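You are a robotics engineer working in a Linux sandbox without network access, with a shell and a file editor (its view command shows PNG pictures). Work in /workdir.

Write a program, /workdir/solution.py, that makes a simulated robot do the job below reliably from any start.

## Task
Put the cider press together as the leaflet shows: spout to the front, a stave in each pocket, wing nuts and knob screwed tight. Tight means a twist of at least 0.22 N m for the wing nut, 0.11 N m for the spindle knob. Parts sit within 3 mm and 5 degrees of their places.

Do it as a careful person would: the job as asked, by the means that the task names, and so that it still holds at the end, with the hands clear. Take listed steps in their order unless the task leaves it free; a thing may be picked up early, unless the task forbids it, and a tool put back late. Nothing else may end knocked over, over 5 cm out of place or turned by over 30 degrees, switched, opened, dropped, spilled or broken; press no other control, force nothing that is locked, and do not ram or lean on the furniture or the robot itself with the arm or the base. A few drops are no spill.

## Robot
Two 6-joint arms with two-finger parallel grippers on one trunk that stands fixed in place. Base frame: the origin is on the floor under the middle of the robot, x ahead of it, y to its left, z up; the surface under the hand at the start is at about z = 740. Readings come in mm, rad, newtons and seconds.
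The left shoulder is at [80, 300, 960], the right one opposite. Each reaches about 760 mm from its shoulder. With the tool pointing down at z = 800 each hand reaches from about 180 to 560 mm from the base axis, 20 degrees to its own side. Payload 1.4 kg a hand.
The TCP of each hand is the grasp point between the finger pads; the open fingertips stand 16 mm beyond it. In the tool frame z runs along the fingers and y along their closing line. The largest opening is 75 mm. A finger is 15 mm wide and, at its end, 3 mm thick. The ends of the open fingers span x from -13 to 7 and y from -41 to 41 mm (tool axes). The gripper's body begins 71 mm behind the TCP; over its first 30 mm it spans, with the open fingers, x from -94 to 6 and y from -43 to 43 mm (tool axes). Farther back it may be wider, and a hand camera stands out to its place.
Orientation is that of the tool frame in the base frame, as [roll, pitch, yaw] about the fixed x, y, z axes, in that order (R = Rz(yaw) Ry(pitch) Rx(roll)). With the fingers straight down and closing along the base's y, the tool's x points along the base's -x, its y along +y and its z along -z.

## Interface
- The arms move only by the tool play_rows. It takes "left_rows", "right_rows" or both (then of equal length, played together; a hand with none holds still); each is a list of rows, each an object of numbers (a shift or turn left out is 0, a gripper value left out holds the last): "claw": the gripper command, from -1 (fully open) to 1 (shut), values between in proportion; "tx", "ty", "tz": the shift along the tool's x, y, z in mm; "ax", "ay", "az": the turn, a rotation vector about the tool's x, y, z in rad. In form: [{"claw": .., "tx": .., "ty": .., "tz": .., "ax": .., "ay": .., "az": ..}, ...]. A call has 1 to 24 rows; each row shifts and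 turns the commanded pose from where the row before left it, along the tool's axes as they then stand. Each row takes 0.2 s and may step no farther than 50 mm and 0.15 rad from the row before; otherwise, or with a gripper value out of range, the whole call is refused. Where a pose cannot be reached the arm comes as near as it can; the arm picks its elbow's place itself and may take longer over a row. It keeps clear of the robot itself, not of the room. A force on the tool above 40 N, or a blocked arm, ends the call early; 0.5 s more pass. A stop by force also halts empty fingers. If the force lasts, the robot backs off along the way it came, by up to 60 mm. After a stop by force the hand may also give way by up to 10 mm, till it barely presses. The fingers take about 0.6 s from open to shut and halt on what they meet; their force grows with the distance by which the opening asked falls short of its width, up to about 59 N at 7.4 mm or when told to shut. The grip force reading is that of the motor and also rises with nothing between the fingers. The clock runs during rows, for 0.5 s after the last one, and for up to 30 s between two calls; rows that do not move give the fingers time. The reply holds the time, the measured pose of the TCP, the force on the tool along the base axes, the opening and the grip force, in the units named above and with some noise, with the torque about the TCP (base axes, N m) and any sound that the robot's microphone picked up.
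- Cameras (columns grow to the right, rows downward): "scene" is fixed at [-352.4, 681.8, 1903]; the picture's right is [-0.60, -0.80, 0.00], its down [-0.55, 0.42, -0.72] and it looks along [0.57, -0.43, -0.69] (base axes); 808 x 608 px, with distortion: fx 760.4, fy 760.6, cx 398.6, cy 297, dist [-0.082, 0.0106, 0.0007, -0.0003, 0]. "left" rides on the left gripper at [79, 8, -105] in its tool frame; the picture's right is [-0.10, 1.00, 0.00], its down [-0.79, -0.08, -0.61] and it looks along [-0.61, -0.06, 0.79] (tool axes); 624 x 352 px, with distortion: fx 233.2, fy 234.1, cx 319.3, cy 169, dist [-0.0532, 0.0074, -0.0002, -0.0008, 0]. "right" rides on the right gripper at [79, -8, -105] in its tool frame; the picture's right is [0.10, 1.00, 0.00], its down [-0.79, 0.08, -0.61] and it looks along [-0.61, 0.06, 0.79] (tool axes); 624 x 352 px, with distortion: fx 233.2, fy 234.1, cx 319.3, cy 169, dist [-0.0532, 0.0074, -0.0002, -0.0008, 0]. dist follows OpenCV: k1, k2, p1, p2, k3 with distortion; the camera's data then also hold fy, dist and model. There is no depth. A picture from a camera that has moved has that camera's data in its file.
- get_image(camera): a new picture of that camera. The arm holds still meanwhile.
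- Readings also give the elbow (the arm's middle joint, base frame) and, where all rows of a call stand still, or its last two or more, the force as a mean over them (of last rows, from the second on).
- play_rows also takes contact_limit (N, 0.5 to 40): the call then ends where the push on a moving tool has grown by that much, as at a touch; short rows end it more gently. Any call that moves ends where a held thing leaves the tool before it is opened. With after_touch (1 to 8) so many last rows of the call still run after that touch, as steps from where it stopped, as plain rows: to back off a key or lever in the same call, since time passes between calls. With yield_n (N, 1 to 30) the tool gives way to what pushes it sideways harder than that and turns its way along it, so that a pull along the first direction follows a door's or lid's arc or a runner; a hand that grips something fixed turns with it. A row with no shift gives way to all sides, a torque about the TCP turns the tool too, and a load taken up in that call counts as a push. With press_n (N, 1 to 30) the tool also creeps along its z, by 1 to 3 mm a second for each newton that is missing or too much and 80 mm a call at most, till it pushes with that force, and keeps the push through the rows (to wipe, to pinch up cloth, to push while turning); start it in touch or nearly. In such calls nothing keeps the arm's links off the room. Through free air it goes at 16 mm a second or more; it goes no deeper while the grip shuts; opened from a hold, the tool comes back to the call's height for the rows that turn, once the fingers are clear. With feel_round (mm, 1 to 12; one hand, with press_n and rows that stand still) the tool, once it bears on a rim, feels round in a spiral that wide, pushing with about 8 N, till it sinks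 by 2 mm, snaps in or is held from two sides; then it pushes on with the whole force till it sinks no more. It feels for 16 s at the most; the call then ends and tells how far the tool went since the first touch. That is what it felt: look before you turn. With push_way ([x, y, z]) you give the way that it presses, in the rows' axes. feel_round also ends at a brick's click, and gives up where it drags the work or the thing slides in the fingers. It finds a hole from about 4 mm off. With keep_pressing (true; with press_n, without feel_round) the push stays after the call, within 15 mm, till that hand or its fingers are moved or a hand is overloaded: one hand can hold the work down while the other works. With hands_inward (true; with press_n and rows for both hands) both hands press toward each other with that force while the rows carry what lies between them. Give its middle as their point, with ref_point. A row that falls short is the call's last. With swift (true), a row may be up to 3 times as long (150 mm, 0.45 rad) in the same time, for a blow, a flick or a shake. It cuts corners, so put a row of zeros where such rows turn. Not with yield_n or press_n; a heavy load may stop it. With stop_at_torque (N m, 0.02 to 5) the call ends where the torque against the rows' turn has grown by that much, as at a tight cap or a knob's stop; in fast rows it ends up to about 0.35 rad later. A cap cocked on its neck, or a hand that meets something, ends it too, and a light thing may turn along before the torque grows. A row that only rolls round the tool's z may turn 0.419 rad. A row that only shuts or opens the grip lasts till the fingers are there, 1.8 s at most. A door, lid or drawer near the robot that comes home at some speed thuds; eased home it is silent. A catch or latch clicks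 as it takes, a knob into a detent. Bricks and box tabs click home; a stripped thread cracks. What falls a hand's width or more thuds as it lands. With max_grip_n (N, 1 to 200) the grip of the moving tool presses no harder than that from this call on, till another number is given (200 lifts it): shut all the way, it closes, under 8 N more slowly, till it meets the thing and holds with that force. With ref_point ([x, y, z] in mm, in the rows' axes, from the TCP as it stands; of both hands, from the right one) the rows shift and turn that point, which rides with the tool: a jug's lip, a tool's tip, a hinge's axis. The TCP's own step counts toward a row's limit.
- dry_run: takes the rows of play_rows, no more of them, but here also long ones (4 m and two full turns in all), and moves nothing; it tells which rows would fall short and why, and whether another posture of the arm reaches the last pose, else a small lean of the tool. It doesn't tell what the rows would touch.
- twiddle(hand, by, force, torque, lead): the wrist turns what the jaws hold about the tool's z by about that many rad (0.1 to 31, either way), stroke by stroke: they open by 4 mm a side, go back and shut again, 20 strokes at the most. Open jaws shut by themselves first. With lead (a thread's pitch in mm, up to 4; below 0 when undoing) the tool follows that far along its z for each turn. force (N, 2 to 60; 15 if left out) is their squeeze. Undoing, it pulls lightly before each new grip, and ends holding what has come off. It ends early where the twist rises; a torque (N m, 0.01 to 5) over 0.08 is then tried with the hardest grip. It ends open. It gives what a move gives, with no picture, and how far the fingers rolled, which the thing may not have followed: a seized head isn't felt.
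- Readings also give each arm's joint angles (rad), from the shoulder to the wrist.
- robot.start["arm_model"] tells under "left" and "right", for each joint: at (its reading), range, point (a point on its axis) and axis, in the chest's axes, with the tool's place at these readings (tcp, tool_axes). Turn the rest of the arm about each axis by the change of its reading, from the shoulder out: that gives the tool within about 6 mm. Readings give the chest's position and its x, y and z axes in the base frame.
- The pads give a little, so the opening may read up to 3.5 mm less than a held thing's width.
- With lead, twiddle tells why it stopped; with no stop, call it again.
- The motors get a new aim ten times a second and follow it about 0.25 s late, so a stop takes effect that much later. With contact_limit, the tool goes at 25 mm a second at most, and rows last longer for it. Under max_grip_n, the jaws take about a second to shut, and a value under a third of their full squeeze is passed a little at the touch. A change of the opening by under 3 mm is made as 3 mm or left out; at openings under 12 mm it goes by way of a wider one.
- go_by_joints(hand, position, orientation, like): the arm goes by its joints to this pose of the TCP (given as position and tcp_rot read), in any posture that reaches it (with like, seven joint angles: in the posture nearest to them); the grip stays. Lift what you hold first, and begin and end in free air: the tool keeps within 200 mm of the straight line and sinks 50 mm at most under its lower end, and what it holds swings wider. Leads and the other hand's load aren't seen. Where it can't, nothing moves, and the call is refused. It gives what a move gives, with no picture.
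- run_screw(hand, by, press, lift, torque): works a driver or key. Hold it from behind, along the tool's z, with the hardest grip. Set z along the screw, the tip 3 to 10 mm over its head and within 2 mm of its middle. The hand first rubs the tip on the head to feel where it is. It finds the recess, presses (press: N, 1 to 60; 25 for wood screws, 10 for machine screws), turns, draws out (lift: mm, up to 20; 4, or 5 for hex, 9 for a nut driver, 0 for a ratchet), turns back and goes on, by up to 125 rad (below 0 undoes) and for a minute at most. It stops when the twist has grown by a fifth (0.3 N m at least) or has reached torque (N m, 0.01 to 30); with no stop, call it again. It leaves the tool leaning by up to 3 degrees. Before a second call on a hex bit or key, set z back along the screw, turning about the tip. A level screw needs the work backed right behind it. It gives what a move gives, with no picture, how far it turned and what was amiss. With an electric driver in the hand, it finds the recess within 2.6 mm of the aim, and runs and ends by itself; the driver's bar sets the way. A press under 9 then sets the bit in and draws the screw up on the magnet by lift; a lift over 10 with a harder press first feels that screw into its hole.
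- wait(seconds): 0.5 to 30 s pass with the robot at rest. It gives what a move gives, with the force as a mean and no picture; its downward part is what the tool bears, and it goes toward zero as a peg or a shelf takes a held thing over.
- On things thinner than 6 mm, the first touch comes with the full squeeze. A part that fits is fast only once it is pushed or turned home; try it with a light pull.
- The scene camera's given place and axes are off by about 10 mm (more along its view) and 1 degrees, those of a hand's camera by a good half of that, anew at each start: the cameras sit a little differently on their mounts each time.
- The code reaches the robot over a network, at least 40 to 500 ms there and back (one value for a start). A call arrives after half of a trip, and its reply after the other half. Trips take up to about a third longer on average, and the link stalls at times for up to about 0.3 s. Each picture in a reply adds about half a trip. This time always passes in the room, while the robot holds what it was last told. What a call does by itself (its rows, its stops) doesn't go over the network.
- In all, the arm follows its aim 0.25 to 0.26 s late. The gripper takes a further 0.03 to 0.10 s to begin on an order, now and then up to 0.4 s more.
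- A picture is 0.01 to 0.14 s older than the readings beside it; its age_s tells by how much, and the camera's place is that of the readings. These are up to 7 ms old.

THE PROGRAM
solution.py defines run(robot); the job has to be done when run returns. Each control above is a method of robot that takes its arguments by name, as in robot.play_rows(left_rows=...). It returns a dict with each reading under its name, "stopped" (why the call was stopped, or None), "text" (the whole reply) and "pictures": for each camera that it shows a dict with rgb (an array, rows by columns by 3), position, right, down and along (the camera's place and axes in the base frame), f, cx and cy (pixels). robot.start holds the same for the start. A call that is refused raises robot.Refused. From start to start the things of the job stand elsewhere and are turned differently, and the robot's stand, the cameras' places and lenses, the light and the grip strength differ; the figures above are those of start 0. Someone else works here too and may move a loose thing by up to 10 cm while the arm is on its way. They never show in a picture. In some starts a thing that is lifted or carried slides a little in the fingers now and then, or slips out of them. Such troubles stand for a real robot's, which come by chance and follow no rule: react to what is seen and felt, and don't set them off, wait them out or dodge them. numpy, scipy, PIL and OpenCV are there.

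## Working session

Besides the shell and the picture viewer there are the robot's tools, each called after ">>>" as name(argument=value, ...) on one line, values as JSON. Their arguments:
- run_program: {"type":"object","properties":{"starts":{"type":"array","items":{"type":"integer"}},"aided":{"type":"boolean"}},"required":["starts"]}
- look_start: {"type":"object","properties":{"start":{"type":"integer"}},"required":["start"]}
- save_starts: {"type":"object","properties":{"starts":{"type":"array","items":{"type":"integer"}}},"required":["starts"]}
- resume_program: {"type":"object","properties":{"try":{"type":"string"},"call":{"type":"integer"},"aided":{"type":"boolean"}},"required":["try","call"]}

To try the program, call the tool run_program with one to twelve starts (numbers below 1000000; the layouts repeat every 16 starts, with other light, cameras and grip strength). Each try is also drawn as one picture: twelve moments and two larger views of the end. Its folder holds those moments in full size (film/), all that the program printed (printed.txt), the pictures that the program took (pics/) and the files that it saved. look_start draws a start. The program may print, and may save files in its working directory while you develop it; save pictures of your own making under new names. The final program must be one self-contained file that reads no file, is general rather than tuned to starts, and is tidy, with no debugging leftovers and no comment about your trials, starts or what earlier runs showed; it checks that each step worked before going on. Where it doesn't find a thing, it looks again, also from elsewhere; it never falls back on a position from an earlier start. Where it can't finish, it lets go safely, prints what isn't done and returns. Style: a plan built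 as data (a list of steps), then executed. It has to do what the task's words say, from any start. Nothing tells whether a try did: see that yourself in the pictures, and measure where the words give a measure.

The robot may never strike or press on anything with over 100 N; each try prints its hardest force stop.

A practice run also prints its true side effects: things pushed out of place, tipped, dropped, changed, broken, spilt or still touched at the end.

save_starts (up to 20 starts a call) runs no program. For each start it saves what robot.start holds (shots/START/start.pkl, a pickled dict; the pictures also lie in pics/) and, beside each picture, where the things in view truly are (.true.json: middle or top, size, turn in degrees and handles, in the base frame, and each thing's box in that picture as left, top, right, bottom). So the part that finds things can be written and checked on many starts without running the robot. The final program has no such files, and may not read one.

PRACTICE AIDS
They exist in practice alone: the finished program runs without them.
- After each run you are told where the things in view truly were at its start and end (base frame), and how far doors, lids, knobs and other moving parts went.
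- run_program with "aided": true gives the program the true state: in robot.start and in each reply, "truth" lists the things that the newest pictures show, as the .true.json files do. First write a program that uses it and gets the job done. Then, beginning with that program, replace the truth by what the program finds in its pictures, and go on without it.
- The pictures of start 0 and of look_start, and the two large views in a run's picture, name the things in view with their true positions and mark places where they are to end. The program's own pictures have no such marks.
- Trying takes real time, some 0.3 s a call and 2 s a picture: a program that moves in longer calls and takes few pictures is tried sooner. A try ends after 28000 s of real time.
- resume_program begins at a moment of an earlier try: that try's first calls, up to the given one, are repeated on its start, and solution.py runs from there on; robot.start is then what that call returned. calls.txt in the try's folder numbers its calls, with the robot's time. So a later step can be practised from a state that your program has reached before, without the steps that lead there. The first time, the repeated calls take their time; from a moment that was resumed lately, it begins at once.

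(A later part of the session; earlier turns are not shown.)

View /workdir/view/a.png

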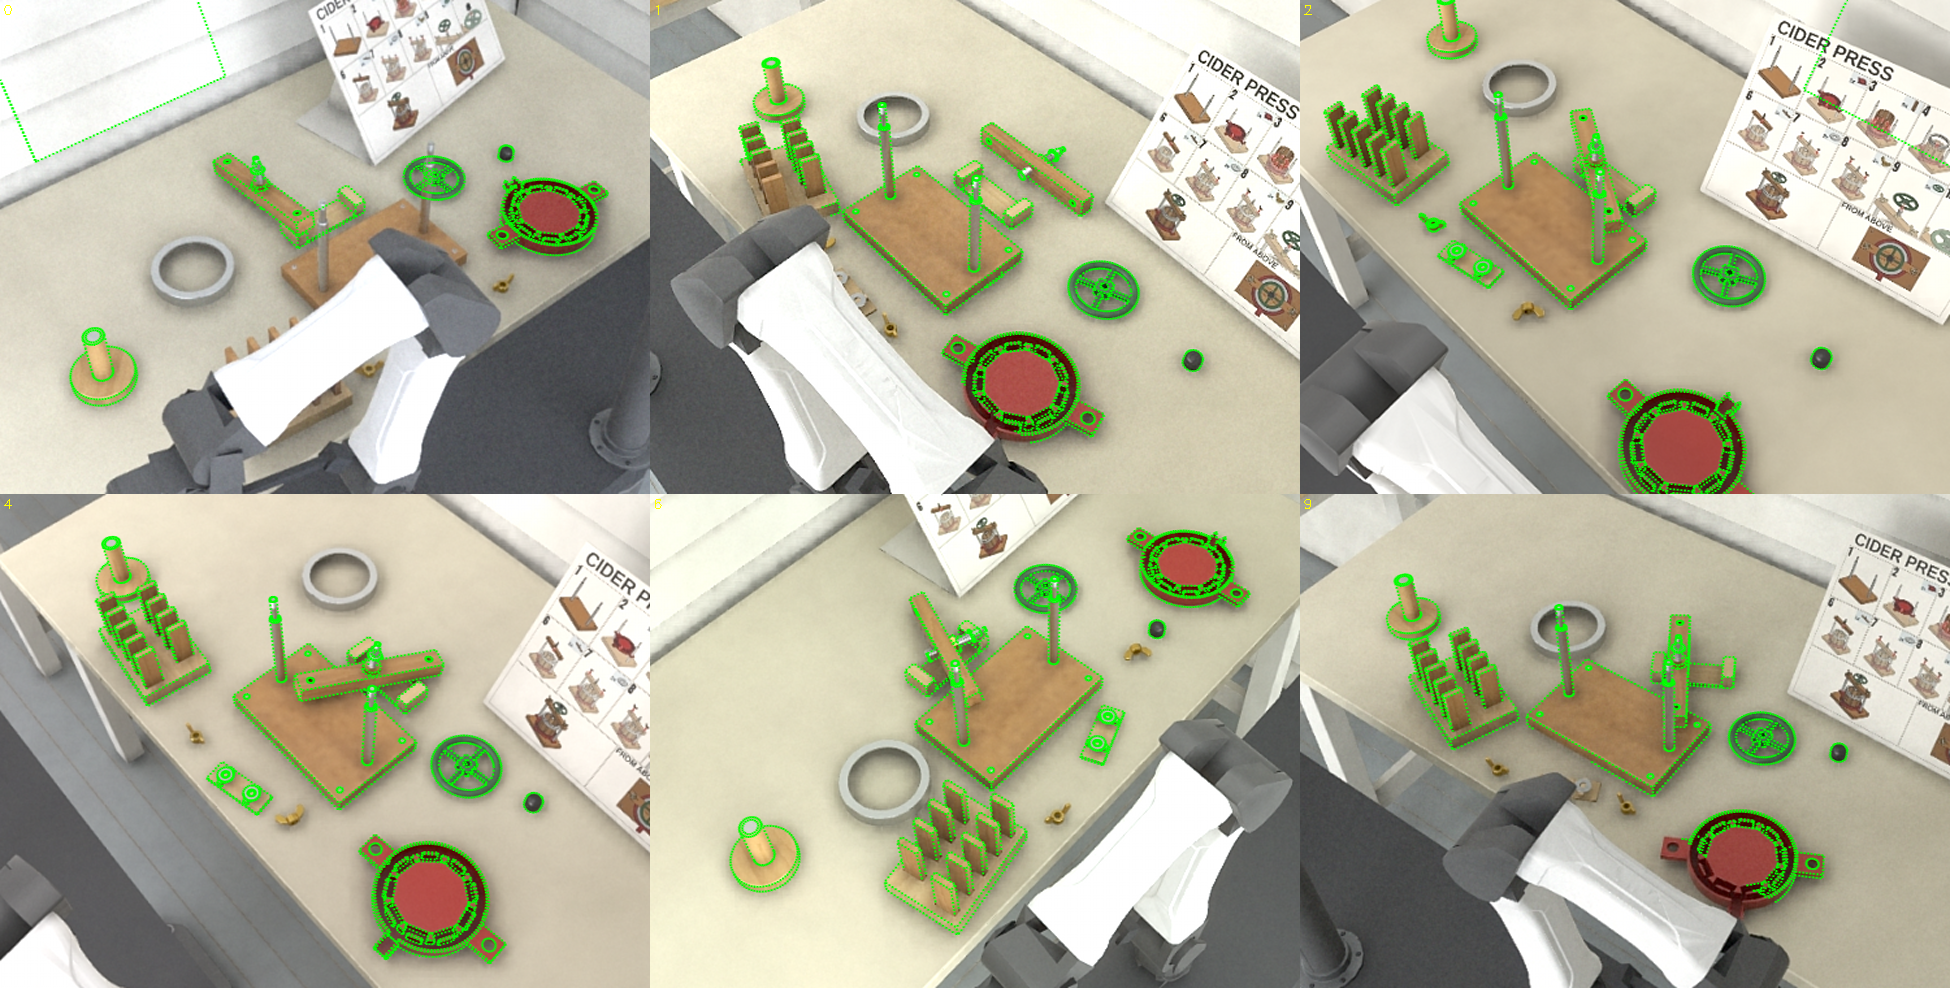

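```bash
cd /workdir; ls -la . src dev | head -120; wc -l src/*.py
```

```text
.:
total 44
drwxr-xr-x  9 agent agent 4096 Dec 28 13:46 .
drwxr-xr-x 22 root  root  4096 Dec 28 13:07 ..
drwxr-xr-x  4 agent agent 4096 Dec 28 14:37 dev
drwxr-xr-x  2 agent agent 4096 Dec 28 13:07 pics
drwxr-xr-x 23 agent agent 4096 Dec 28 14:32 runs
drwxr-xr-x 58 agent agent 4096 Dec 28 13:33 shots
-rw-r--r--  1 agent agent 1169 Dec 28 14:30 solution.py
drwxr-xr-x  2 agent agent 4096 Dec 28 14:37 src
drwxr-xr-x  3 agent agent 4096 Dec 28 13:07 start0
drwxr-xr-x  2 agent agent 4096 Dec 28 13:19 view

dev:
total 232
drwxr-xr-x 4 agent agent  4096 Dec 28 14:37 .
drwxr-xr-x 9 agent agent  4096 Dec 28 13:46 ..
drwxr-xr-x 2 agent agent  4096 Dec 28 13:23 __pycache__
-rw-r--r-- 1 agent agent  4871 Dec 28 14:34 ba.py
-rw-r--r-- 1 agent agent  2752 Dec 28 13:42 ba1.py
-rw-r--r-- 1 agent agent  2072 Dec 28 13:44 ba2.py
-rw-r--r-- 1 agent agent   240 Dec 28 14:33 data.py
-rw-r--r-- 1 agent agent  2727 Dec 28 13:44 dims.json
-rw-r--r-- 1 agent agent   862 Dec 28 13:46 err1.py
-rw-r--r-- 1 agent agent  1760 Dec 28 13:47 err2.py
-rw-r--r-- 1 agent agent  1473 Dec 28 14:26 err3.py
-rw-r--r-- 1 agent agent   628 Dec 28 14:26 fr1.py
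-rw-r--r-- 1 agent agent 20193 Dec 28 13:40 grip.pkl
-rw-r--r-- 1 agent agent 20193 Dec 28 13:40 grip0.pkl
-rw-r--r-- 1 agent agent  4723 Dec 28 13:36 gripfit.py
-rw-r--r-- 1 agent agent  5976 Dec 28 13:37 gripfit2.py
-rw-r--r-- 1 agent agent  5455 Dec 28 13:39 gripfit3.py
-rw-r--r-- 1 agent agent   806 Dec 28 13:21 kin0.py
-rw-r--r-- 1 agent agent  4639 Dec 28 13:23 lib0.py
-rw-r--r-- 1 agent agent   366 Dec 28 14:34 load.py
-rw-r--r-- 1 agent agent  3775 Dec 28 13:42 models.py
-rw-r--r-- 1 agent agent 20191 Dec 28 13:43 s10.pkl
-rw-r--r-- 1 agent agent 22569 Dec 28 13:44 s10b.pkl
-rw-r--r-- 1 agent agent   794 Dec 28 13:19 sheet.py
-rw-r--r-- 1 agent agent   403 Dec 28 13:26 showlog.py
drwxr-xr-x 2 agent agent  4096 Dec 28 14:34 src_v0
-rw-r--r-- 1 agent agent   341 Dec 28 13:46 t1.py
-rw-r--r-- 1 agent agent   544 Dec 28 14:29 t2.py
-rw-r--r-- 1 agent agent   383 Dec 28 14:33 t3.py
-rw-r--r-- 1 agent agent   363 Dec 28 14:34 t4.py
-rw-r--r-- 1 agent agent   992 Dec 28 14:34 t5.py
-rw-r--r-- 1 agent agent   378 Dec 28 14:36 t6.py
-rw-r--r-- 1 agent agent  1564 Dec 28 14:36 t7.py
-rw-r--r-- 1 agent agent   962 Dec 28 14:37 t8.py
-rw-r--r-- 1 agent agent   926 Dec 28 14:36 viz.py
-rw-r--r-- 1 agent agent   659 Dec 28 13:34 zoom.py

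src:
total 80
drwxr-xr-x 2 agent agent  4096 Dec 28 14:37 .
drwxr-xr-x 9 agent agent  4096 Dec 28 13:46 ..
-rw-r--r-- 1 agent agent  5733 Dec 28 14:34 a_geom.py
-rw-r--r-- 1 agent agent  7085 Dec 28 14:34 b_mesh.py
-rw-r--r-- 1 agent agent  4266 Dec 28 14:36 c_hand.py
-rw-r--r-- 1 agent agent  9465 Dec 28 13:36 d_vision.py
-rw-r--r-- 1 agent agent  5612 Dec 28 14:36 e_parts.py
-rw-r--r-- 1 agent agent  9172 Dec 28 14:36 f_belief.py
-rw-r--r-- 1 agent agent  2376 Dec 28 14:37 g_colour.py
-rw-r--r-- 1 agent agent 10082 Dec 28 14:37 h_sight.py
  171 src/a_geom.py
  138 src/b_mesh.py
   82 src/c_hand.py
  173 src/d_vision.py
   94 src/e_parts.py
  183 src/f_belief.py
   41 src/g_colour.py
  177 src/h_sight.py
 1059 total
```

```bash
cd /workdir; cat src/a_geom.py src/b_mesh.py
```

```text
"""Put the cider press together with two soft arms.

The arms are not where their readings say, so one Kalman filter holds the arms' errors, the cameras'
mounts and the pose of every part, and each picture updates it by fitting the parts' edges.  Grasps and
paths are searched for reach and clearance, and every step is checked before the next one begins.
Lengths are in mm, angles in rad.
"""
import functools
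import itertools
import math

import cv2
import numpy as np
from scipy.spatial.transform import Rotation

# ---------------------------------------------------------------- poses

PI = math.pi
DEG = PI / 180
TABLE = 740.0
HANDS = ("left", "right")
SIDE = {"left": 1, "right": -1}
OTHER = {"left": "right", "right": "left"}


def frame(rot, pos):
    out = np.eye(4)
    out[:3, :3], out[:3, 3] = rot, pos
    return out


def shift(x=0.0, y=0.0, z=0.0):
    return frame(np.eye(3), (x, y, z))


def turn(axis, angle):
    """A turn about the x, y or z axis (0, 1, 2); an array of angles gives an array of poses."""
    out, i, j = np.zeros(np.shape(angle) + (4, 4)), (axis + 1) % 3, (axis + 2) % 3
    out[..., axis, axis] = out[..., 3, 3] = 1
    out[..., i, i] = out[..., j, j] = np.cos(angle)
    out[..., j, i] = np.sin(angle)
    out[..., i, j] = -out[..., j, i]
    return out


def stand(x, y, z, yaw=0.0):
    return shift(x, y, z) @ turn(2, yaw)


def inv(pose):
    return frame(pose[:3, :3].T, -pose[:3, :3].T @ pose[:3, 3])


def apply(pose, points):
    """Points carried by a pose, or by each of an array of poses."""
    if pose.ndim > 2:
        return points @ pose[..., :3, :3].swapaxes(-1, -2) + pose[..., None, :3, 3]
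    return np.asarray(points, float) @ pose[:3, :3].T + pose[:3, 3]


def step_of(six):
    """The pose that a shift and a rotation vector make."""
    return frame(cv2.Rodrigues(np.array(six[3:], float))[0], six[:3])


def six_of(pose):
    return np.r_[pose[:3, 3], Rotation.from_matrix(pose[:3, :3]).as_rotvec()]


def adjoint(pose):
    (x, y, z), rot, out = pose[:3, 3], pose[:3, :3], np.zeros((6, 6))
    out[:3, :3] = out[3:, 3:] = rot
    out[:3, 3:] = np.array([[0, -z, y], [z, 0, -x], [-y, x, 0]]) @ rot
    return out


def blend(a, b, part):
    """The pose that part of the way from a to b."""
    return a @ step_of(six_of(inv(a) @ b) * part)


def gap(a, b):
    """Distance and angle between two poses."""
    six = six_of(inv(a) @ b)
    return length(six[:3]), length(six[3:])


def length(vector):
    return float(np.linalg.norm(vector))


def unit(vectors):
    return vectors / np.maximum(np.linalg.norm(vectors, axis=-1, keepdims=True), 1e-9)


def wrap(angle, period=2 * PI):
    return (angle + period / 2) % period - period / 2


def yaw_of(pose):
    return math.atan2(pose[1, 0] - pose[0, 1], pose[0, 0] + pose[1, 1])


def lean_of(pose):
    return math.acos(min(1.0, max(-1.0, pose[2, 2])))


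def degrees(first, last, step):
    return np.arange(first, last + step / 2, step) * DEG


def spread(mm, deg):
    """Covariance of a pose from its standard deviations, each one number or three."""
    return np.diag(np.r_[np.broadcast_to(mm, 3), np.broadcast_to(deg, 3) * DEG] ** 2)


def tool_pose(point, heading=0.0, tilt=0.0):
    """The tool at a point, its closing line level, its fingers tilted from straight down toward the heading."""
    return stand(*point, heading) @ turn(1, PI - tilt)


# ---------------------------------------------------------------- the arms

JOINT_LOW = np.array([-2.58, -1.536, 0.035, -1.536, -1.536, -2.059])
JOINT_HIGH = np.array([2.58, 2.059, 3.054, 1.536, 1.536, 2.059])
JOINT_AXES = (2, 1, 1, 1, 0, 2)
JOINT_STEPS = (shift(), shift(20), shift(0, 0, 264), shift(-60, 0, 245), shift(0, 0, 74.05), shift())
WRIST_TO_TCP = np.array([44, 0, 166.3])
FOREARM, FOREARM_BEND = math.hypot(60, 245), math.atan2(60, 245)


def shoulder(hand):
    return np.array([60.0, 300.0 * SIDE[hand], 960.0])


def tool_read(reply, hand):
    return frame(Rotation.from_euler("xyz", reply[hand + "_tcp_rot"]).as_matrix(), reply[hand + "_position"])


def links(hand, joints):
    """The frames of the six links and of the tool."""
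    pose, out = shift(*shoulder(hand)), []
    for k, (axis, step) in enumerate(zip(JOINT_AXES, JOINT_STEPS)):
        pose = pose @ step @ turn(axis, joints[..., k])
        out.append(pose)
    return out + [pose @ shift(*WRIST_TO_TCP)]


def joints_for(hand, poses):
    """The joint angles that put the tool at a pose, or at each of many; too far off, the elbow comes out straight."""
    x, y, z = np.moveaxis(poses[..., :3, 3] - poses[..., :3, :3] @ WRIST_TO_TCP - shoulder(hand), -1, 0)
    swing = np.arctan2(y, x)
    rot = turn(2, -swing) @ poses
    pitch = (np.arctan2(rot[..., 0, 2], rot[..., 2, 2]) + 0.5) % (2 * PI) - 0.5
    out, up = np.hypot(x, y) - 20 - 74.05 * np.sin(pitch), z - 74.05 * np.cos(pitch)
    bend = np.arccos(np.clip((out * out + up * up - 264 ** 2 - FOREARM ** 2) / (2 * 264 * FOREARM), -1, 1))
    lift = np.arctan2(out, up) - np.arctan2(FOREARM * np.sin(bend), 264 + FOREARM * np.cos(bend))
    elbow = bend + FOREARM_BEND
    return np.stack([swing, lift, elbow, pitch - lift - elbow, np.arcsin(np.clip(-rot[..., 1, 2], -1, 1)),
                     np.arctan2(rot[..., 1, 0], rot[..., 1, 1])], -1)


def joint_room(joints):
    """How far the joints are from their ends and the elbow from straight."""
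    return np.minimum(np.minimum(joints - JOINT_LOW, JOINT_HIGH - joints).min(-1), 0.5 * (joints[..., 2] - 0.4))


def joint_twists(frames):
    """The twist, in the base frame, that each joint gives the tool (6 by 6)."""
    axes = np.array([f[:3, axis] for f, axis in zip(frames, JOINT_AXES)])
    return np.c_[np.cross([f[:3, 3] for f in frames[:6]], axes), axes].T
# ---------------------------------------------------------------- meshes


def prism(outline, low, high, stuff, pose=None):
    """A convex outline, counter-clockwise, drawn up from low to high."""
    n = len(outline)
    points = np.array([(x, y, z) for z in (low, high) for x, y in outline], float)
    faces = [list(range(n))[::-1], list(range(n, 2 * n))]
    faces += [[i, (i + 1) % n, n + (i + 1) % n, n + i] for i in range(n)]
    return (points if pose is None else apply(pose, points)), faces, stuff


def block(xs, ys, zs, stuff, pose=None):
    return prism([(xs[0], ys[0]), (xs[1], ys[0]), (xs[1], ys[1]), (xs[0], ys[1])], *zs, stuff, pose)


def lathe(profile, stuff, pose=None, n=32, hollow=False, notch=0.0):
    """A profile of (radius, z), from the foot up the outside, spun about z.

    A hollow one's profile is a closed loop; a notch leaves twice that angle open toward -x.
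    """
    angles = np.linspace(-PI + notch, PI - notch, n, endpoint=notch > 0)
    points = np.array([(r * math.cos(a), r * math.sin(a), z) for r, z in profile for a in angles])
    m = len(profile)
    faces = [[k * n + i, k * n + (i + 1) % n, (k + 1) % m * n + (i + 1) % n, (k + 1) % m * n + i]
             for k in range(m if hollow else m - 1) for i in range(n - 1 if notch else n)]
    if not hollow:
        faces += [list(range(n))[::-1], list(range((m - 1) * n, m * n))]
    if notch:
        faces += [[k * n for k in range(m)], [k * n + n - 1 for k in range(m)][::-1]]
    return (points if pose is None else apply(pose, points)), faces, stuff


def tube(inner, outer, low, high, stuff, pose=None, n=32, notch=0.0):
    return lathe([(inner, low), (outer, low), (outer, high), (inner, high)], stuff, pose, n, True, notch)


def polygon(sides, apothem, yaw=0.0):
    radius = apothem / math.cos(PI / sides)
    return [(radius * math.cos(a), radius * math.sin(a)) for a in yaw + (np.arange(sides) + 0.5) * 2 * PI / sides]


def circle(radius, pose, n=20):
    """The rim of a hole, as pairs of points."""
    rim = apply(pose, [(x, y, 0) for x, y in polygon(n, radius * (1 + math.cos(PI / n)) / 2)])
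    return list(zip(rim, np.roll(rim, -1, 0)))


def box(xs, ys, zs):
    """A solid for clearances: its middle, its half sizes and no radius."""
    return np.r_[np.mean([xs, ys, zs], 1), np.ptp([xs, ys, zs], axis=1) / 2, -1]


def ring(inner, outer, low, high, y=0.0):
    """An upright ring as a solid: its middle, its half sizes and its mean radius.  Inner 0 makes it a rod."""
    radius = (inner + outer) / 2 if inner else 0.0
    return np.array([0, y, (low + high) / 2, outer - radius, np.inf, (high - low) / 2, radius])


class Shape:
    """A mesh with its edges, marks drawn on it, and the boxes and rings that stand for it in clearances."""

    def __init__(self, pieces, marks=(), solids=()):
        self.pieces, self.marks, self.solids = pieces, marks, np.reshape(solids, (-1, 7))
        points, triangles, normals, sides, self.faces, self.stuffs, facing = [], [], [], {}, [], [], []
        for own, faces, stuff in pieces:
            first = len(points)
            points += list(own)
            for face in faces:
                corners = own[face]
                normal = unit(np.cross(corners, np.roll(corners, -1, 0)).sum(0))
                face = [first + i for i in face]
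                for a, b in zip(face, face[1:] + face[:1]):
                    sides.setdefault((min(a, b), max(a, b)), []).append(normal)
                for b, c in zip(face[1:], face[2:]):
                    triangles.append((face[0], b, c))
                    normals.append(normal)
                self.faces.append(np.array(face))
                self.stuffs.append(stuff)
                facing.append(np.r_[corners.mean(0), normal])
        for a, b in marks:
            sides[len(points), len(points) + 1] = [np.zeros(3)] * 2
            points += [a, b]
        self.points = np.array(points, float)
        self.triangles, self.normals = self.points[np.array(triangles, int).reshape(-1, 3)], np.reshape(normals, (-1, 3))
        self.face_middles, self.face_normals = np.split(np.reshape(facing, (-1, 6)), 2, 1)
        self.edges = np.array(list(sides))
        self.edge_normals = np.array([pair[:2] for pair in sides.values()])
        self.creased = (self.edge_normals[:, 0] * self.edge_normals[:, 1]).sum(1) < 0.8
        self.middle = (self.points.min(0) + self.points.max(0)) / 2
        self.radius = np.linalg.norm(self.points - self.middle, axis=1).max()

    def cloud(self):
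        """Points all over the surface, some 7 mm apart."""
        found = []
        for corners in self.triangles:
            n = math.ceil(np.linalg.norm(corners - np.roll(corners, 1, 0), axis=1).max() / 4)
            found.append(np.array([(i, j, n - i - j) for i in range(n + 1) for j in range(n + 1 - i)]) @ corners / n)
        found = np.vstack(found)
        found = found[np.argsort(-np.linalg.norm(found - self.middle, axis=1))]
        return found[np.unique(np.floor(found / 7), axis=0, return_index=True)[1]]

    def distances(self, points):
        """How far points in the shape's frame are from its solids; negative inside."""
        local = points[:, None] - self.solids[:, :3]
        round_ = self.solids[:, 6] >= 0
        local[:, round_, 0] = np.hypot(local[:, round_, 0], local[:, round_, 1]) - self.solids[round_, 6]
        beyond = np.abs(local) - self.solids[:, 3:6]
        return (np.linalg.norm(np.maximum(beyond, 0), axis=2) + np.minimum(beyond.max(2), 0)).min(1)

    def outline(self, eye):
        """Which edges could show from a point, and the outward direction of those on the silhouette."""
        sight = eye - self.points[self.edges[:, 0]]
        facing = (self.edge_normals * sight[:, None]).sum(2) >= 0
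        rim = facing[:, 0] != facing[:, 1]
        shown = np.flatnonzero(rim | (self.creased & facing[:, 0]))
        return shown, self.edge_normals[shown].sum(1) * rim[shown, None]

    def hides(self, eye, points, slack=0.6):
        """Which points lie behind the shape's surface, seen from a point."""
        rays, out = points - eye, np.zeros(len(points), bool)
        far, way = np.linalg.norm(rays, axis=1), self.middle - eye
        rays = rays / far[:, None]
        along = np.clip(rays @ way, 0, far)
        near = np.flatnonzero(np.linalg.norm(rays * along[:, None] - way, axis=1) < self.radius)
        if len(near) and len(self.triangles):
            corners = self.triangles - eye
            depth = (corners[:, 0] * self.normals).sum(1)
            front = depth < 0
            corners, rays = corners[front], rays[near].astype(np.float32)
            inside = np.ones((len(near), len(corners)), bool)
            for k in range(3):
                inside &= rays @ unit(np.cross(corners[:, k], corners[:, k - 1])).T.astype(np.float32) >= -1e-7
            ray, face = np.nonzero(inside)
            behind = far[near][ray] * (rays[ray] * self.normals[front][face]).sum(1) - depth[front][face]
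            out[near[ray[behind < -slack]]] = True
        return out
```

```bash
cd /workdir; cat src/c_hand.py src/d_vision.py
```

```text
# ---------------------------------------------------------------- the gripper

# Lines that a hand's camera sees on its own open gripper (the right one; the left one is its mirror image).
GRIPPER_LINES = (
    ((5.9, -40.6, 12.8), (6.5, -44.8, -13.3), (5.5, -61.2, -50.0), (3.8, -62.5, -67.6)),
    ((3.9, -37.8, 15.5), (-7.9, -37.3, 12.9), (-44.6, -39.35, -28.5)),
    ((5.8, 40.6, 12.9), (6.2, 44.8, -12.6), (6.3, 62.4, -54.7), (6.15, 62.45, -62.7), (-33.8, 61.9, -63.0)),
    ((3.4, 37.85, 15.8), (-7.6, 37.3, 13.3), (-56.2, 40.4, -40.8)),
    ((6.65, -27.1, -64.7), (6.6, -6.5, -64.65)), ((3.05, -2.15, -65.0), (5.65, -2.75, -74.3)),
    ((1.2, -63.0, -69.6), (-37.2, -63.1, -69.5)), ((6.15, 62.45, -62.7), (4.0, 44.4, -61.7)),
    ((-1.1, -0.9, -71.0), (-1.0, 17.5, -71.05)), ((6.4, -23.2, -81.15), (6.35, 22.2, -81.1)),
    ((6.35, -23.2, -77.75), (7.2, 22.4, -78.25)))
FULL_OPENING = 75.0
FINGERTIP = 16.0


def gripper_wire(hand):
    lines = [np.array(line) * (1, -SIDE[hand], 1) for line in GRIPPER_LINES]
    return Shape([], [pair for line in lines for pair in zip(line, line[1:])])


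def camera_mount(hand):
    """Where a hand's camera is meant to sit in the tool's frame."""
    along = unit(np.array([-0.609, -0.0605 * SIDE[hand], 0.791]))
    right = unit(np.cross(along, (0, 0, 1.0)))
    return frame(np.c_[right, np.cross(along, right), along], (79, 7.8 * SIDE[hand], -105))


def slab(sections, stuff):
    """A solid through level rectangles, each given as z, (x from, to), (y from, to)."""
    points = np.array([(xs[i], ys[j], z) for z, xs, ys in sections for i, j in ((0, 0), (1, 0), (1, 1), (0, 1))], float)
    last = 4 * len(sections) - 4
    faces = [[3, 2, 1, 0], [last, last + 1, last + 2, last + 3]]
    for k, i in itertools.product(range(0, last, 4), range(4)):
        a, b = k + i, k + (i + 1) % 4
        faces += [[a, b, b + 4], [a, b + 4, a + 4]]
    return points, faces, stuff


# A finger from root to tip: z, how far back it reaches in x, and its thickness.  Its front is at x = 6.3.
FINGER = ((-70, -93, 25.5), (-53, -93, 25), (-44, -62, 21), (-13, -31, 7.5), (13, -8, 3), (16, -4, 2.5))


@functools.lru_cache(None)
def gripper_shape(opening, grow=0.0):
    """The fingers, the body and the camera, grown all round by a margin."""
    pieces = [block((-94, 7 + grow), (-44 - grow, 44 + grow), (-101, -62 + grow), "black")]
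    for sign in (-1, 1):
        pieces.append(slab([(z + grow * (z > 0), (back - grow, 6.3 + grow),
                             sorted((sign * (opening / 2 - grow), sign * (opening / 2 + thick + grow))))
                            for z, back, thick in FINGER], "black"))
    solids = [box((-94, 7), (-44, 44), (-101, -62))]
    solids += [box((back, 6.3), (-opening / 2 - thick, opening / 2 + thick), (z, below[0]))
               for (z, back, thick), below in zip(FINGER, FINGER[1:])]
    return Shape(pieces, solids=solids)


def boxes(stuff, *ranges):
    return Shape([block(*r, stuff) for r in ranges], solids=[box(*r) for r in ranges])


# The upper arm, the forearm, the wrist and the hand's stem with its camera, by the link that carries each.
LIMBS = {1: boxes("black", ((-36, 36), (-42, 42), (-36, 300))),
         2: boxes("black", ((-92, 36), (-38, 38), (-36, 70)), ((-88, -30), (-30, 30), (70, 275))),
         3: boxes("black", ((-80, 36), (-36, 36), (-32, 106))),
         5: boxes("black", ((-32, 32), (-32, 32), (20, 66)), ((32, 108), (-14, 14), (44, 66)),
                  ((106, 142), (-24, 24), (40, 76)))}
# The robot's own slab and mast.
TRUNK = boxes("black", ((-100, 155), (-440, 440), (840, 896)), ((-85, 15), (-45, 45), (896, 1500)))


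@functools.lru_cache(None)
def finger_points(opening):
    """Points on the outlines and faces of both fingers, dense toward the tips."""
    zs, backs, thicks = np.transpose(FINGER)
    points = []
    for z in (16, 14.5, 13, 10, 7, 3, -2, -7, -13, -20, -28, -36, -44, -53, -62, -70):
        back, thick = np.interp(z, zs, backs), np.interp(z, zs, thicks)
        front = np.interp(z, (13, 16), (6.3, 4))
        for x in np.linspace(back, front, math.ceil((front - back) / (4 if z > 0 else 10)) + 1):
            points += [(x, sign * (opening / 2 + y), z) for sign in (-1, 1) for y in (0, thick)]
    return np.array(points)
# ---------------------------------------------------------------- pictures and edge fitting


class Picture:
    """A picture with its lens and its colour gradients."""

    def __init__(self, data):
        self.rgb = np.asarray(data["rgb"], np.float32)
        self.focal = np.array([data["f"], data.get("fy", data["f"])])
        self.centre = np.array([data["cx"], data["cy"]])
        self.dist = np.array(data.get("dist", np.zeros(5)), float)
        self.size = np.array(self.rgb.shape[1::-1])
        smooth = cv2.GaussianBlur(self.rgb, (0, 0), 0.6)
        self.slopes = [cv2.Scharr(smooth, cv2.CV_32F, 1 - k, k) / 32 for k in (0, 1)]

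    def project(self, points):
        """Pixels of points in the camera's frame; those behind it land far outside."""
        flat = np.clip(points[..., :2] / np.maximum(points[..., 2:], 1e-3), -2.2, 2.2)
        x, y = flat[..., 0], flat[..., 1]
        k1, k2, p1, p2, k3 = self.dist
        r2 = x * x + y * y
        gain = 1 + r2 * (k1 + r2 * (k2 + r2 * k3))
        return np.stack([x * gain + 2 * p1 * x * y + p2 * (r2 + 2 * x * x),
                         y * gain + 2 * p2 * x * y + p1 * (r2 + 2 * y * y)], -1) * self.focal + self.centre

    def rays(self, pixels):
        lens = np.array([[self.focal[0], 0, self.centre[0]], [0, self.focal[1], self.centre[1]], [0, 0, 1]])
        flat = cv2.undistortPoints(np.array(pixels, float).reshape(-1, 1, 2), lens, self.dist)[:, 0]
        return np.c_[flat, np.ones(len(flat))]

    def shows(self, pixels, border=3):
        return ((pixels >= border) & (pixels <= self.size - 1 - border)).all(-1)


def sample(image, pixels):
    """An image's values at pixels of any array shape; zero outside."""
    flat = pixels.reshape(-1, 2).astype(np.float32)
    grid = np.resize(flat, (len(flat) // 1024 + 1, 1024, 2))
    values = cv2.remap(image, grid, None, cv2.INTER_LINEAR)
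    return values.reshape(-1, *image.shape[2:])[:len(flat)].reshape(pixels.shape[:-1] + image.shape[2:])


class Contour:
    """Points along the edges of a shape that a camera would see; pose is the shape's, in the camera's frame."""

    def __init__(self, picture, shape, pose, others=(), spacing=3.0):
        eye = inv(pose)[:3, 3]
        shown, outward = shape.outline(eye)
        ends = shape.points[shape.edges[shown]]
        seen = apply(pose, ends)
        size = np.linalg.norm(np.diff(picture.project(seen), axis=1)[:, 0], axis=1) / spacing
        count = np.clip(np.ceil(size), 1, 150).astype(int)
        edge = np.repeat(np.arange(len(shown)), count)
        part = (np.arange(len(edge)) - np.repeat(np.cumsum(count) - count, count) + 0.5) / count[edge]
        points = ends[edge, 0] + part[:, None] * (ends[edge, 1] - ends[edge, 0])
        weight = np.minimum(size / count, 1)[edge]
        self.whole = weight.sum()
        seen = apply(pose, points)
        keep = np.flatnonzero(picture.shows(picture.project(seen)) & (seen[:, 2] > 20))
        keep = keep[~shape.hides(eye, points[keep])]
        self.unhidden = weight[keep].sum()
        for other, other_pose in others:
            back = inv(other_pose)
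            keep = keep[~other.hides(back[:3, 3], apply(back, seen[keep]))]
        self.picture, self.edge, self.part = picture, shown[edge[keep]], part[keep]
        self.points, self.weight = points[keep], weight[keep]
        pixels = self.pixels(pose)
        along = unit(self.pixels(pose, 0.1 * unit(ends[:, 1] - ends[:, 0])[edge[keep]]) - pixels)
        self.normal = along[:, ::-1] * (1, -1)
        outward = outward[edge[keep]]
        self.rim = outward.any(1)
        self.normal[((self.pixels(pose, 0.1 * outward) - pixels) * self.normal).sum(1) < 0] *= -1

    def pixels(self, pose, offset=0.0):
        return self.picture.project(apply(pose, self.points + offset))

    def across(self, pose):
        """Where each point falls, measured across its edge."""
        return (self.pixels(pose) * self.normal).sum(1)

    def slopes(self, pose):
        """How that changes with the shape's pose (n by 6)."""
        here = self.pixels(pose)
        by_shift = np.stack([((self.pixels(pose, 0.01 * e) - here) * self.normal).sum(1) for e in np.eye(3)], 1) / 0.01
        return np.c_[by_shift, np.cross(self.points, by_shift)]

    def strengths(self, pose, offsets):
        """How strong an edge of the right direction the picture has at each offset across each point."""
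        spots = self.pixels(pose)[:, None] + offsets[:, None] * self.normal[:, None]
        along = self.normal[:, None, ::-1] * (1, -1)
        gx, gy = (sum(sample(s, spots + k * along) for k in (-1, 0, 1)) / 3 for s in self.picture.slopes)
        nx, ny = self.normal[:, 0, None, None], self.normal[:, 1, None, None]
        return np.linalg.norm(gx * nx + gy * ny, axis=2) - 0.5 * np.linalg.norm(gy * nx - gx * ny, axis=2)

    def candidates(self, pose, reach, most=4):
        """The clearest edges of the picture within reach of each point: their places across and their worth."""
        offsets = np.arange(-math.ceil(reach) - 0.5, math.ceil(reach) + 0.6, 0.5)
        strength = self.strengths(pose, offsets)
        before, here, after = strength[:, :-2], strength[:, 1:-1], strength[:, 2:]
        peaks = np.where((here >= before) & (here > after) & (here > 2.0), here, 0)
        rows, best = np.arange(len(peaks))[:, None], np.argsort(-peaks, 1)[:, :most]
        fine = 0.25 * (after - before) / np.maximum(2 * here - before - after, 1e-6)
        peaks = peaks[rows, best]
        worth = np.sqrt(peaks / np.maximum(peaks[:, :1], 1e-6)) * np.minimum(peaks / 7, 1)
        return self.across(pose)[:, None] + offsets[1:-1][best] + np.clip(fine[rows, best], -0.3, 0.3), worth


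class Fit:
    """A shape's pose fitted to one picture's edges, starting from a belief (pose and covariance)."""

    def __init__(self, picture, shape, prior, cov, others=(), start=None, reach=None):
        self.pose, self.prior = prior if start is None else start, prior
        self.info, self.support, self.seen, self.score = np.zeros((6, 6)), 0.0, 0.0, 0.0
        stiffness = np.linalg.inv(cov + spread(0.02, 0.01))
        for last in (False, True):
            self.contour = contour = Contour(picture, shape, self.pose, others)
            self.seen = contour.weight.sum()
            if self.seen < 6:
                self.score = 0.0
                return
            slopes = contour.slopes(self.pose)
            doubt = np.sqrt(((slopes @ cov) * slopes).sum(1).mean())
            wide = 1.0 if last else min(max(doubt, 0.8), reach or 4.0)
            places, worth = contour.candidates(self.pose, 2.5 * wide + 1)
            weight = contour.weight / (0.35 ** 2 * (1 + self.seen / 60))
            slopes, fatter = np.c_[slopes, -1.0 * contour.rim], 0.0
            for width in np.geomspace(wide, 0.6, 5 if last else 8):
                miss = places + fatter * contour.rim[:, None] - contour.across(self.pose)[:, None]
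                like = worth * np.exp(-0.5 * (miss / width) ** 2)
                share = like / (like.sum(1, keepdims=True) + 0.15) * weight[:, None]
                info = slopes.T @ (slopes * share.sum(1)[:, None])
                pull = slopes.T @ (share * miss).sum(1)
                info[6, 6] += 1 / 0.2 ** 2
                pull[6] -= fatter / 0.2 ** 2
                total = info.copy()
                total[:6, :6] += stiffness
                pull[:6] -= stiffness @ six_of(inv(prior) @ self.pose)
                change = np.linalg.solve(total, pull)
                self.pose, fatter = self.pose @ step_of(change[:6]), fatter + change[6]
        self.info = info[:6, :6] - np.outer(info[:6, 6], info[:6, 6]) / info[6, 6]
        self.offset = six_of(inv(prior) @ self.pose)
        self.surprise = self.offset @ stiffness @ self.offset
        self.hits = (worth * np.exp(-0.5 * (miss / 0.8) ** 2)).max(1)
        self.support = self.hits @ contour.weight / self.seen
        self.score = (self.hits - 0.25) @ contour.weight / math.sqrt(1 + self.seen / 60) - 0.25 * self.surprise


def best_fit(picture, shape, prior, cov, others=(), tries=3000, keep=5):
    """The best fit; where the belief is loose, several starts are drawn from it and rated first."""
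    contour = Contour(picture, shape, prior, others, 5.0)
    best = Fit(picture, shape, prior, cov, others)
    if len(contour.points) < 4:
        return best
    slopes = contour.slopes(prior)
    doubt = np.sqrt(((slopes @ cov) * slopes).sum(1).mean())
    if doubt < 1.2:
        return best
    reach = min(3 * doubt + 2, 40)
    offsets = np.arange(-math.ceil(reach), math.ceil(reach) + 0.1)
    strength = np.clip(contour.strengths(prior, offsets), 0, 12).astype(np.float32)
    strength = cv2.GaussianBlur(strength, (0, 1), max(0.6, doubt / 6))
    values, vectors = np.linalg.eigh(cov)
    root = vectors * np.sqrt(np.maximum(values, 0))
    draws = np.random.default_rng(0).normal(size=(tries, 6)) * np.linspace(0.5, 1.5, tries)[:, None]
    moves = draws @ (slopes @ root).T
    index = np.clip(np.rint(moves - offsets[0]).astype(int), 0, len(offsets) - 1)
    rating = strength[np.arange(len(strength)), index] @ contour.weight
    for _ in range(keep):
        k = rating.argmax()
        rating[np.sqrt(((moves - moves[k]) ** 2).mean(1)) < max(1.5, doubt / 3)] = -1
        fit = Fit(picture, shape, prior, cov, others, prior @ step_of(root @ draws[k]), max(1.2, doubt / 3))
        best = fit if fit.score > best.score else best
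    return best
```

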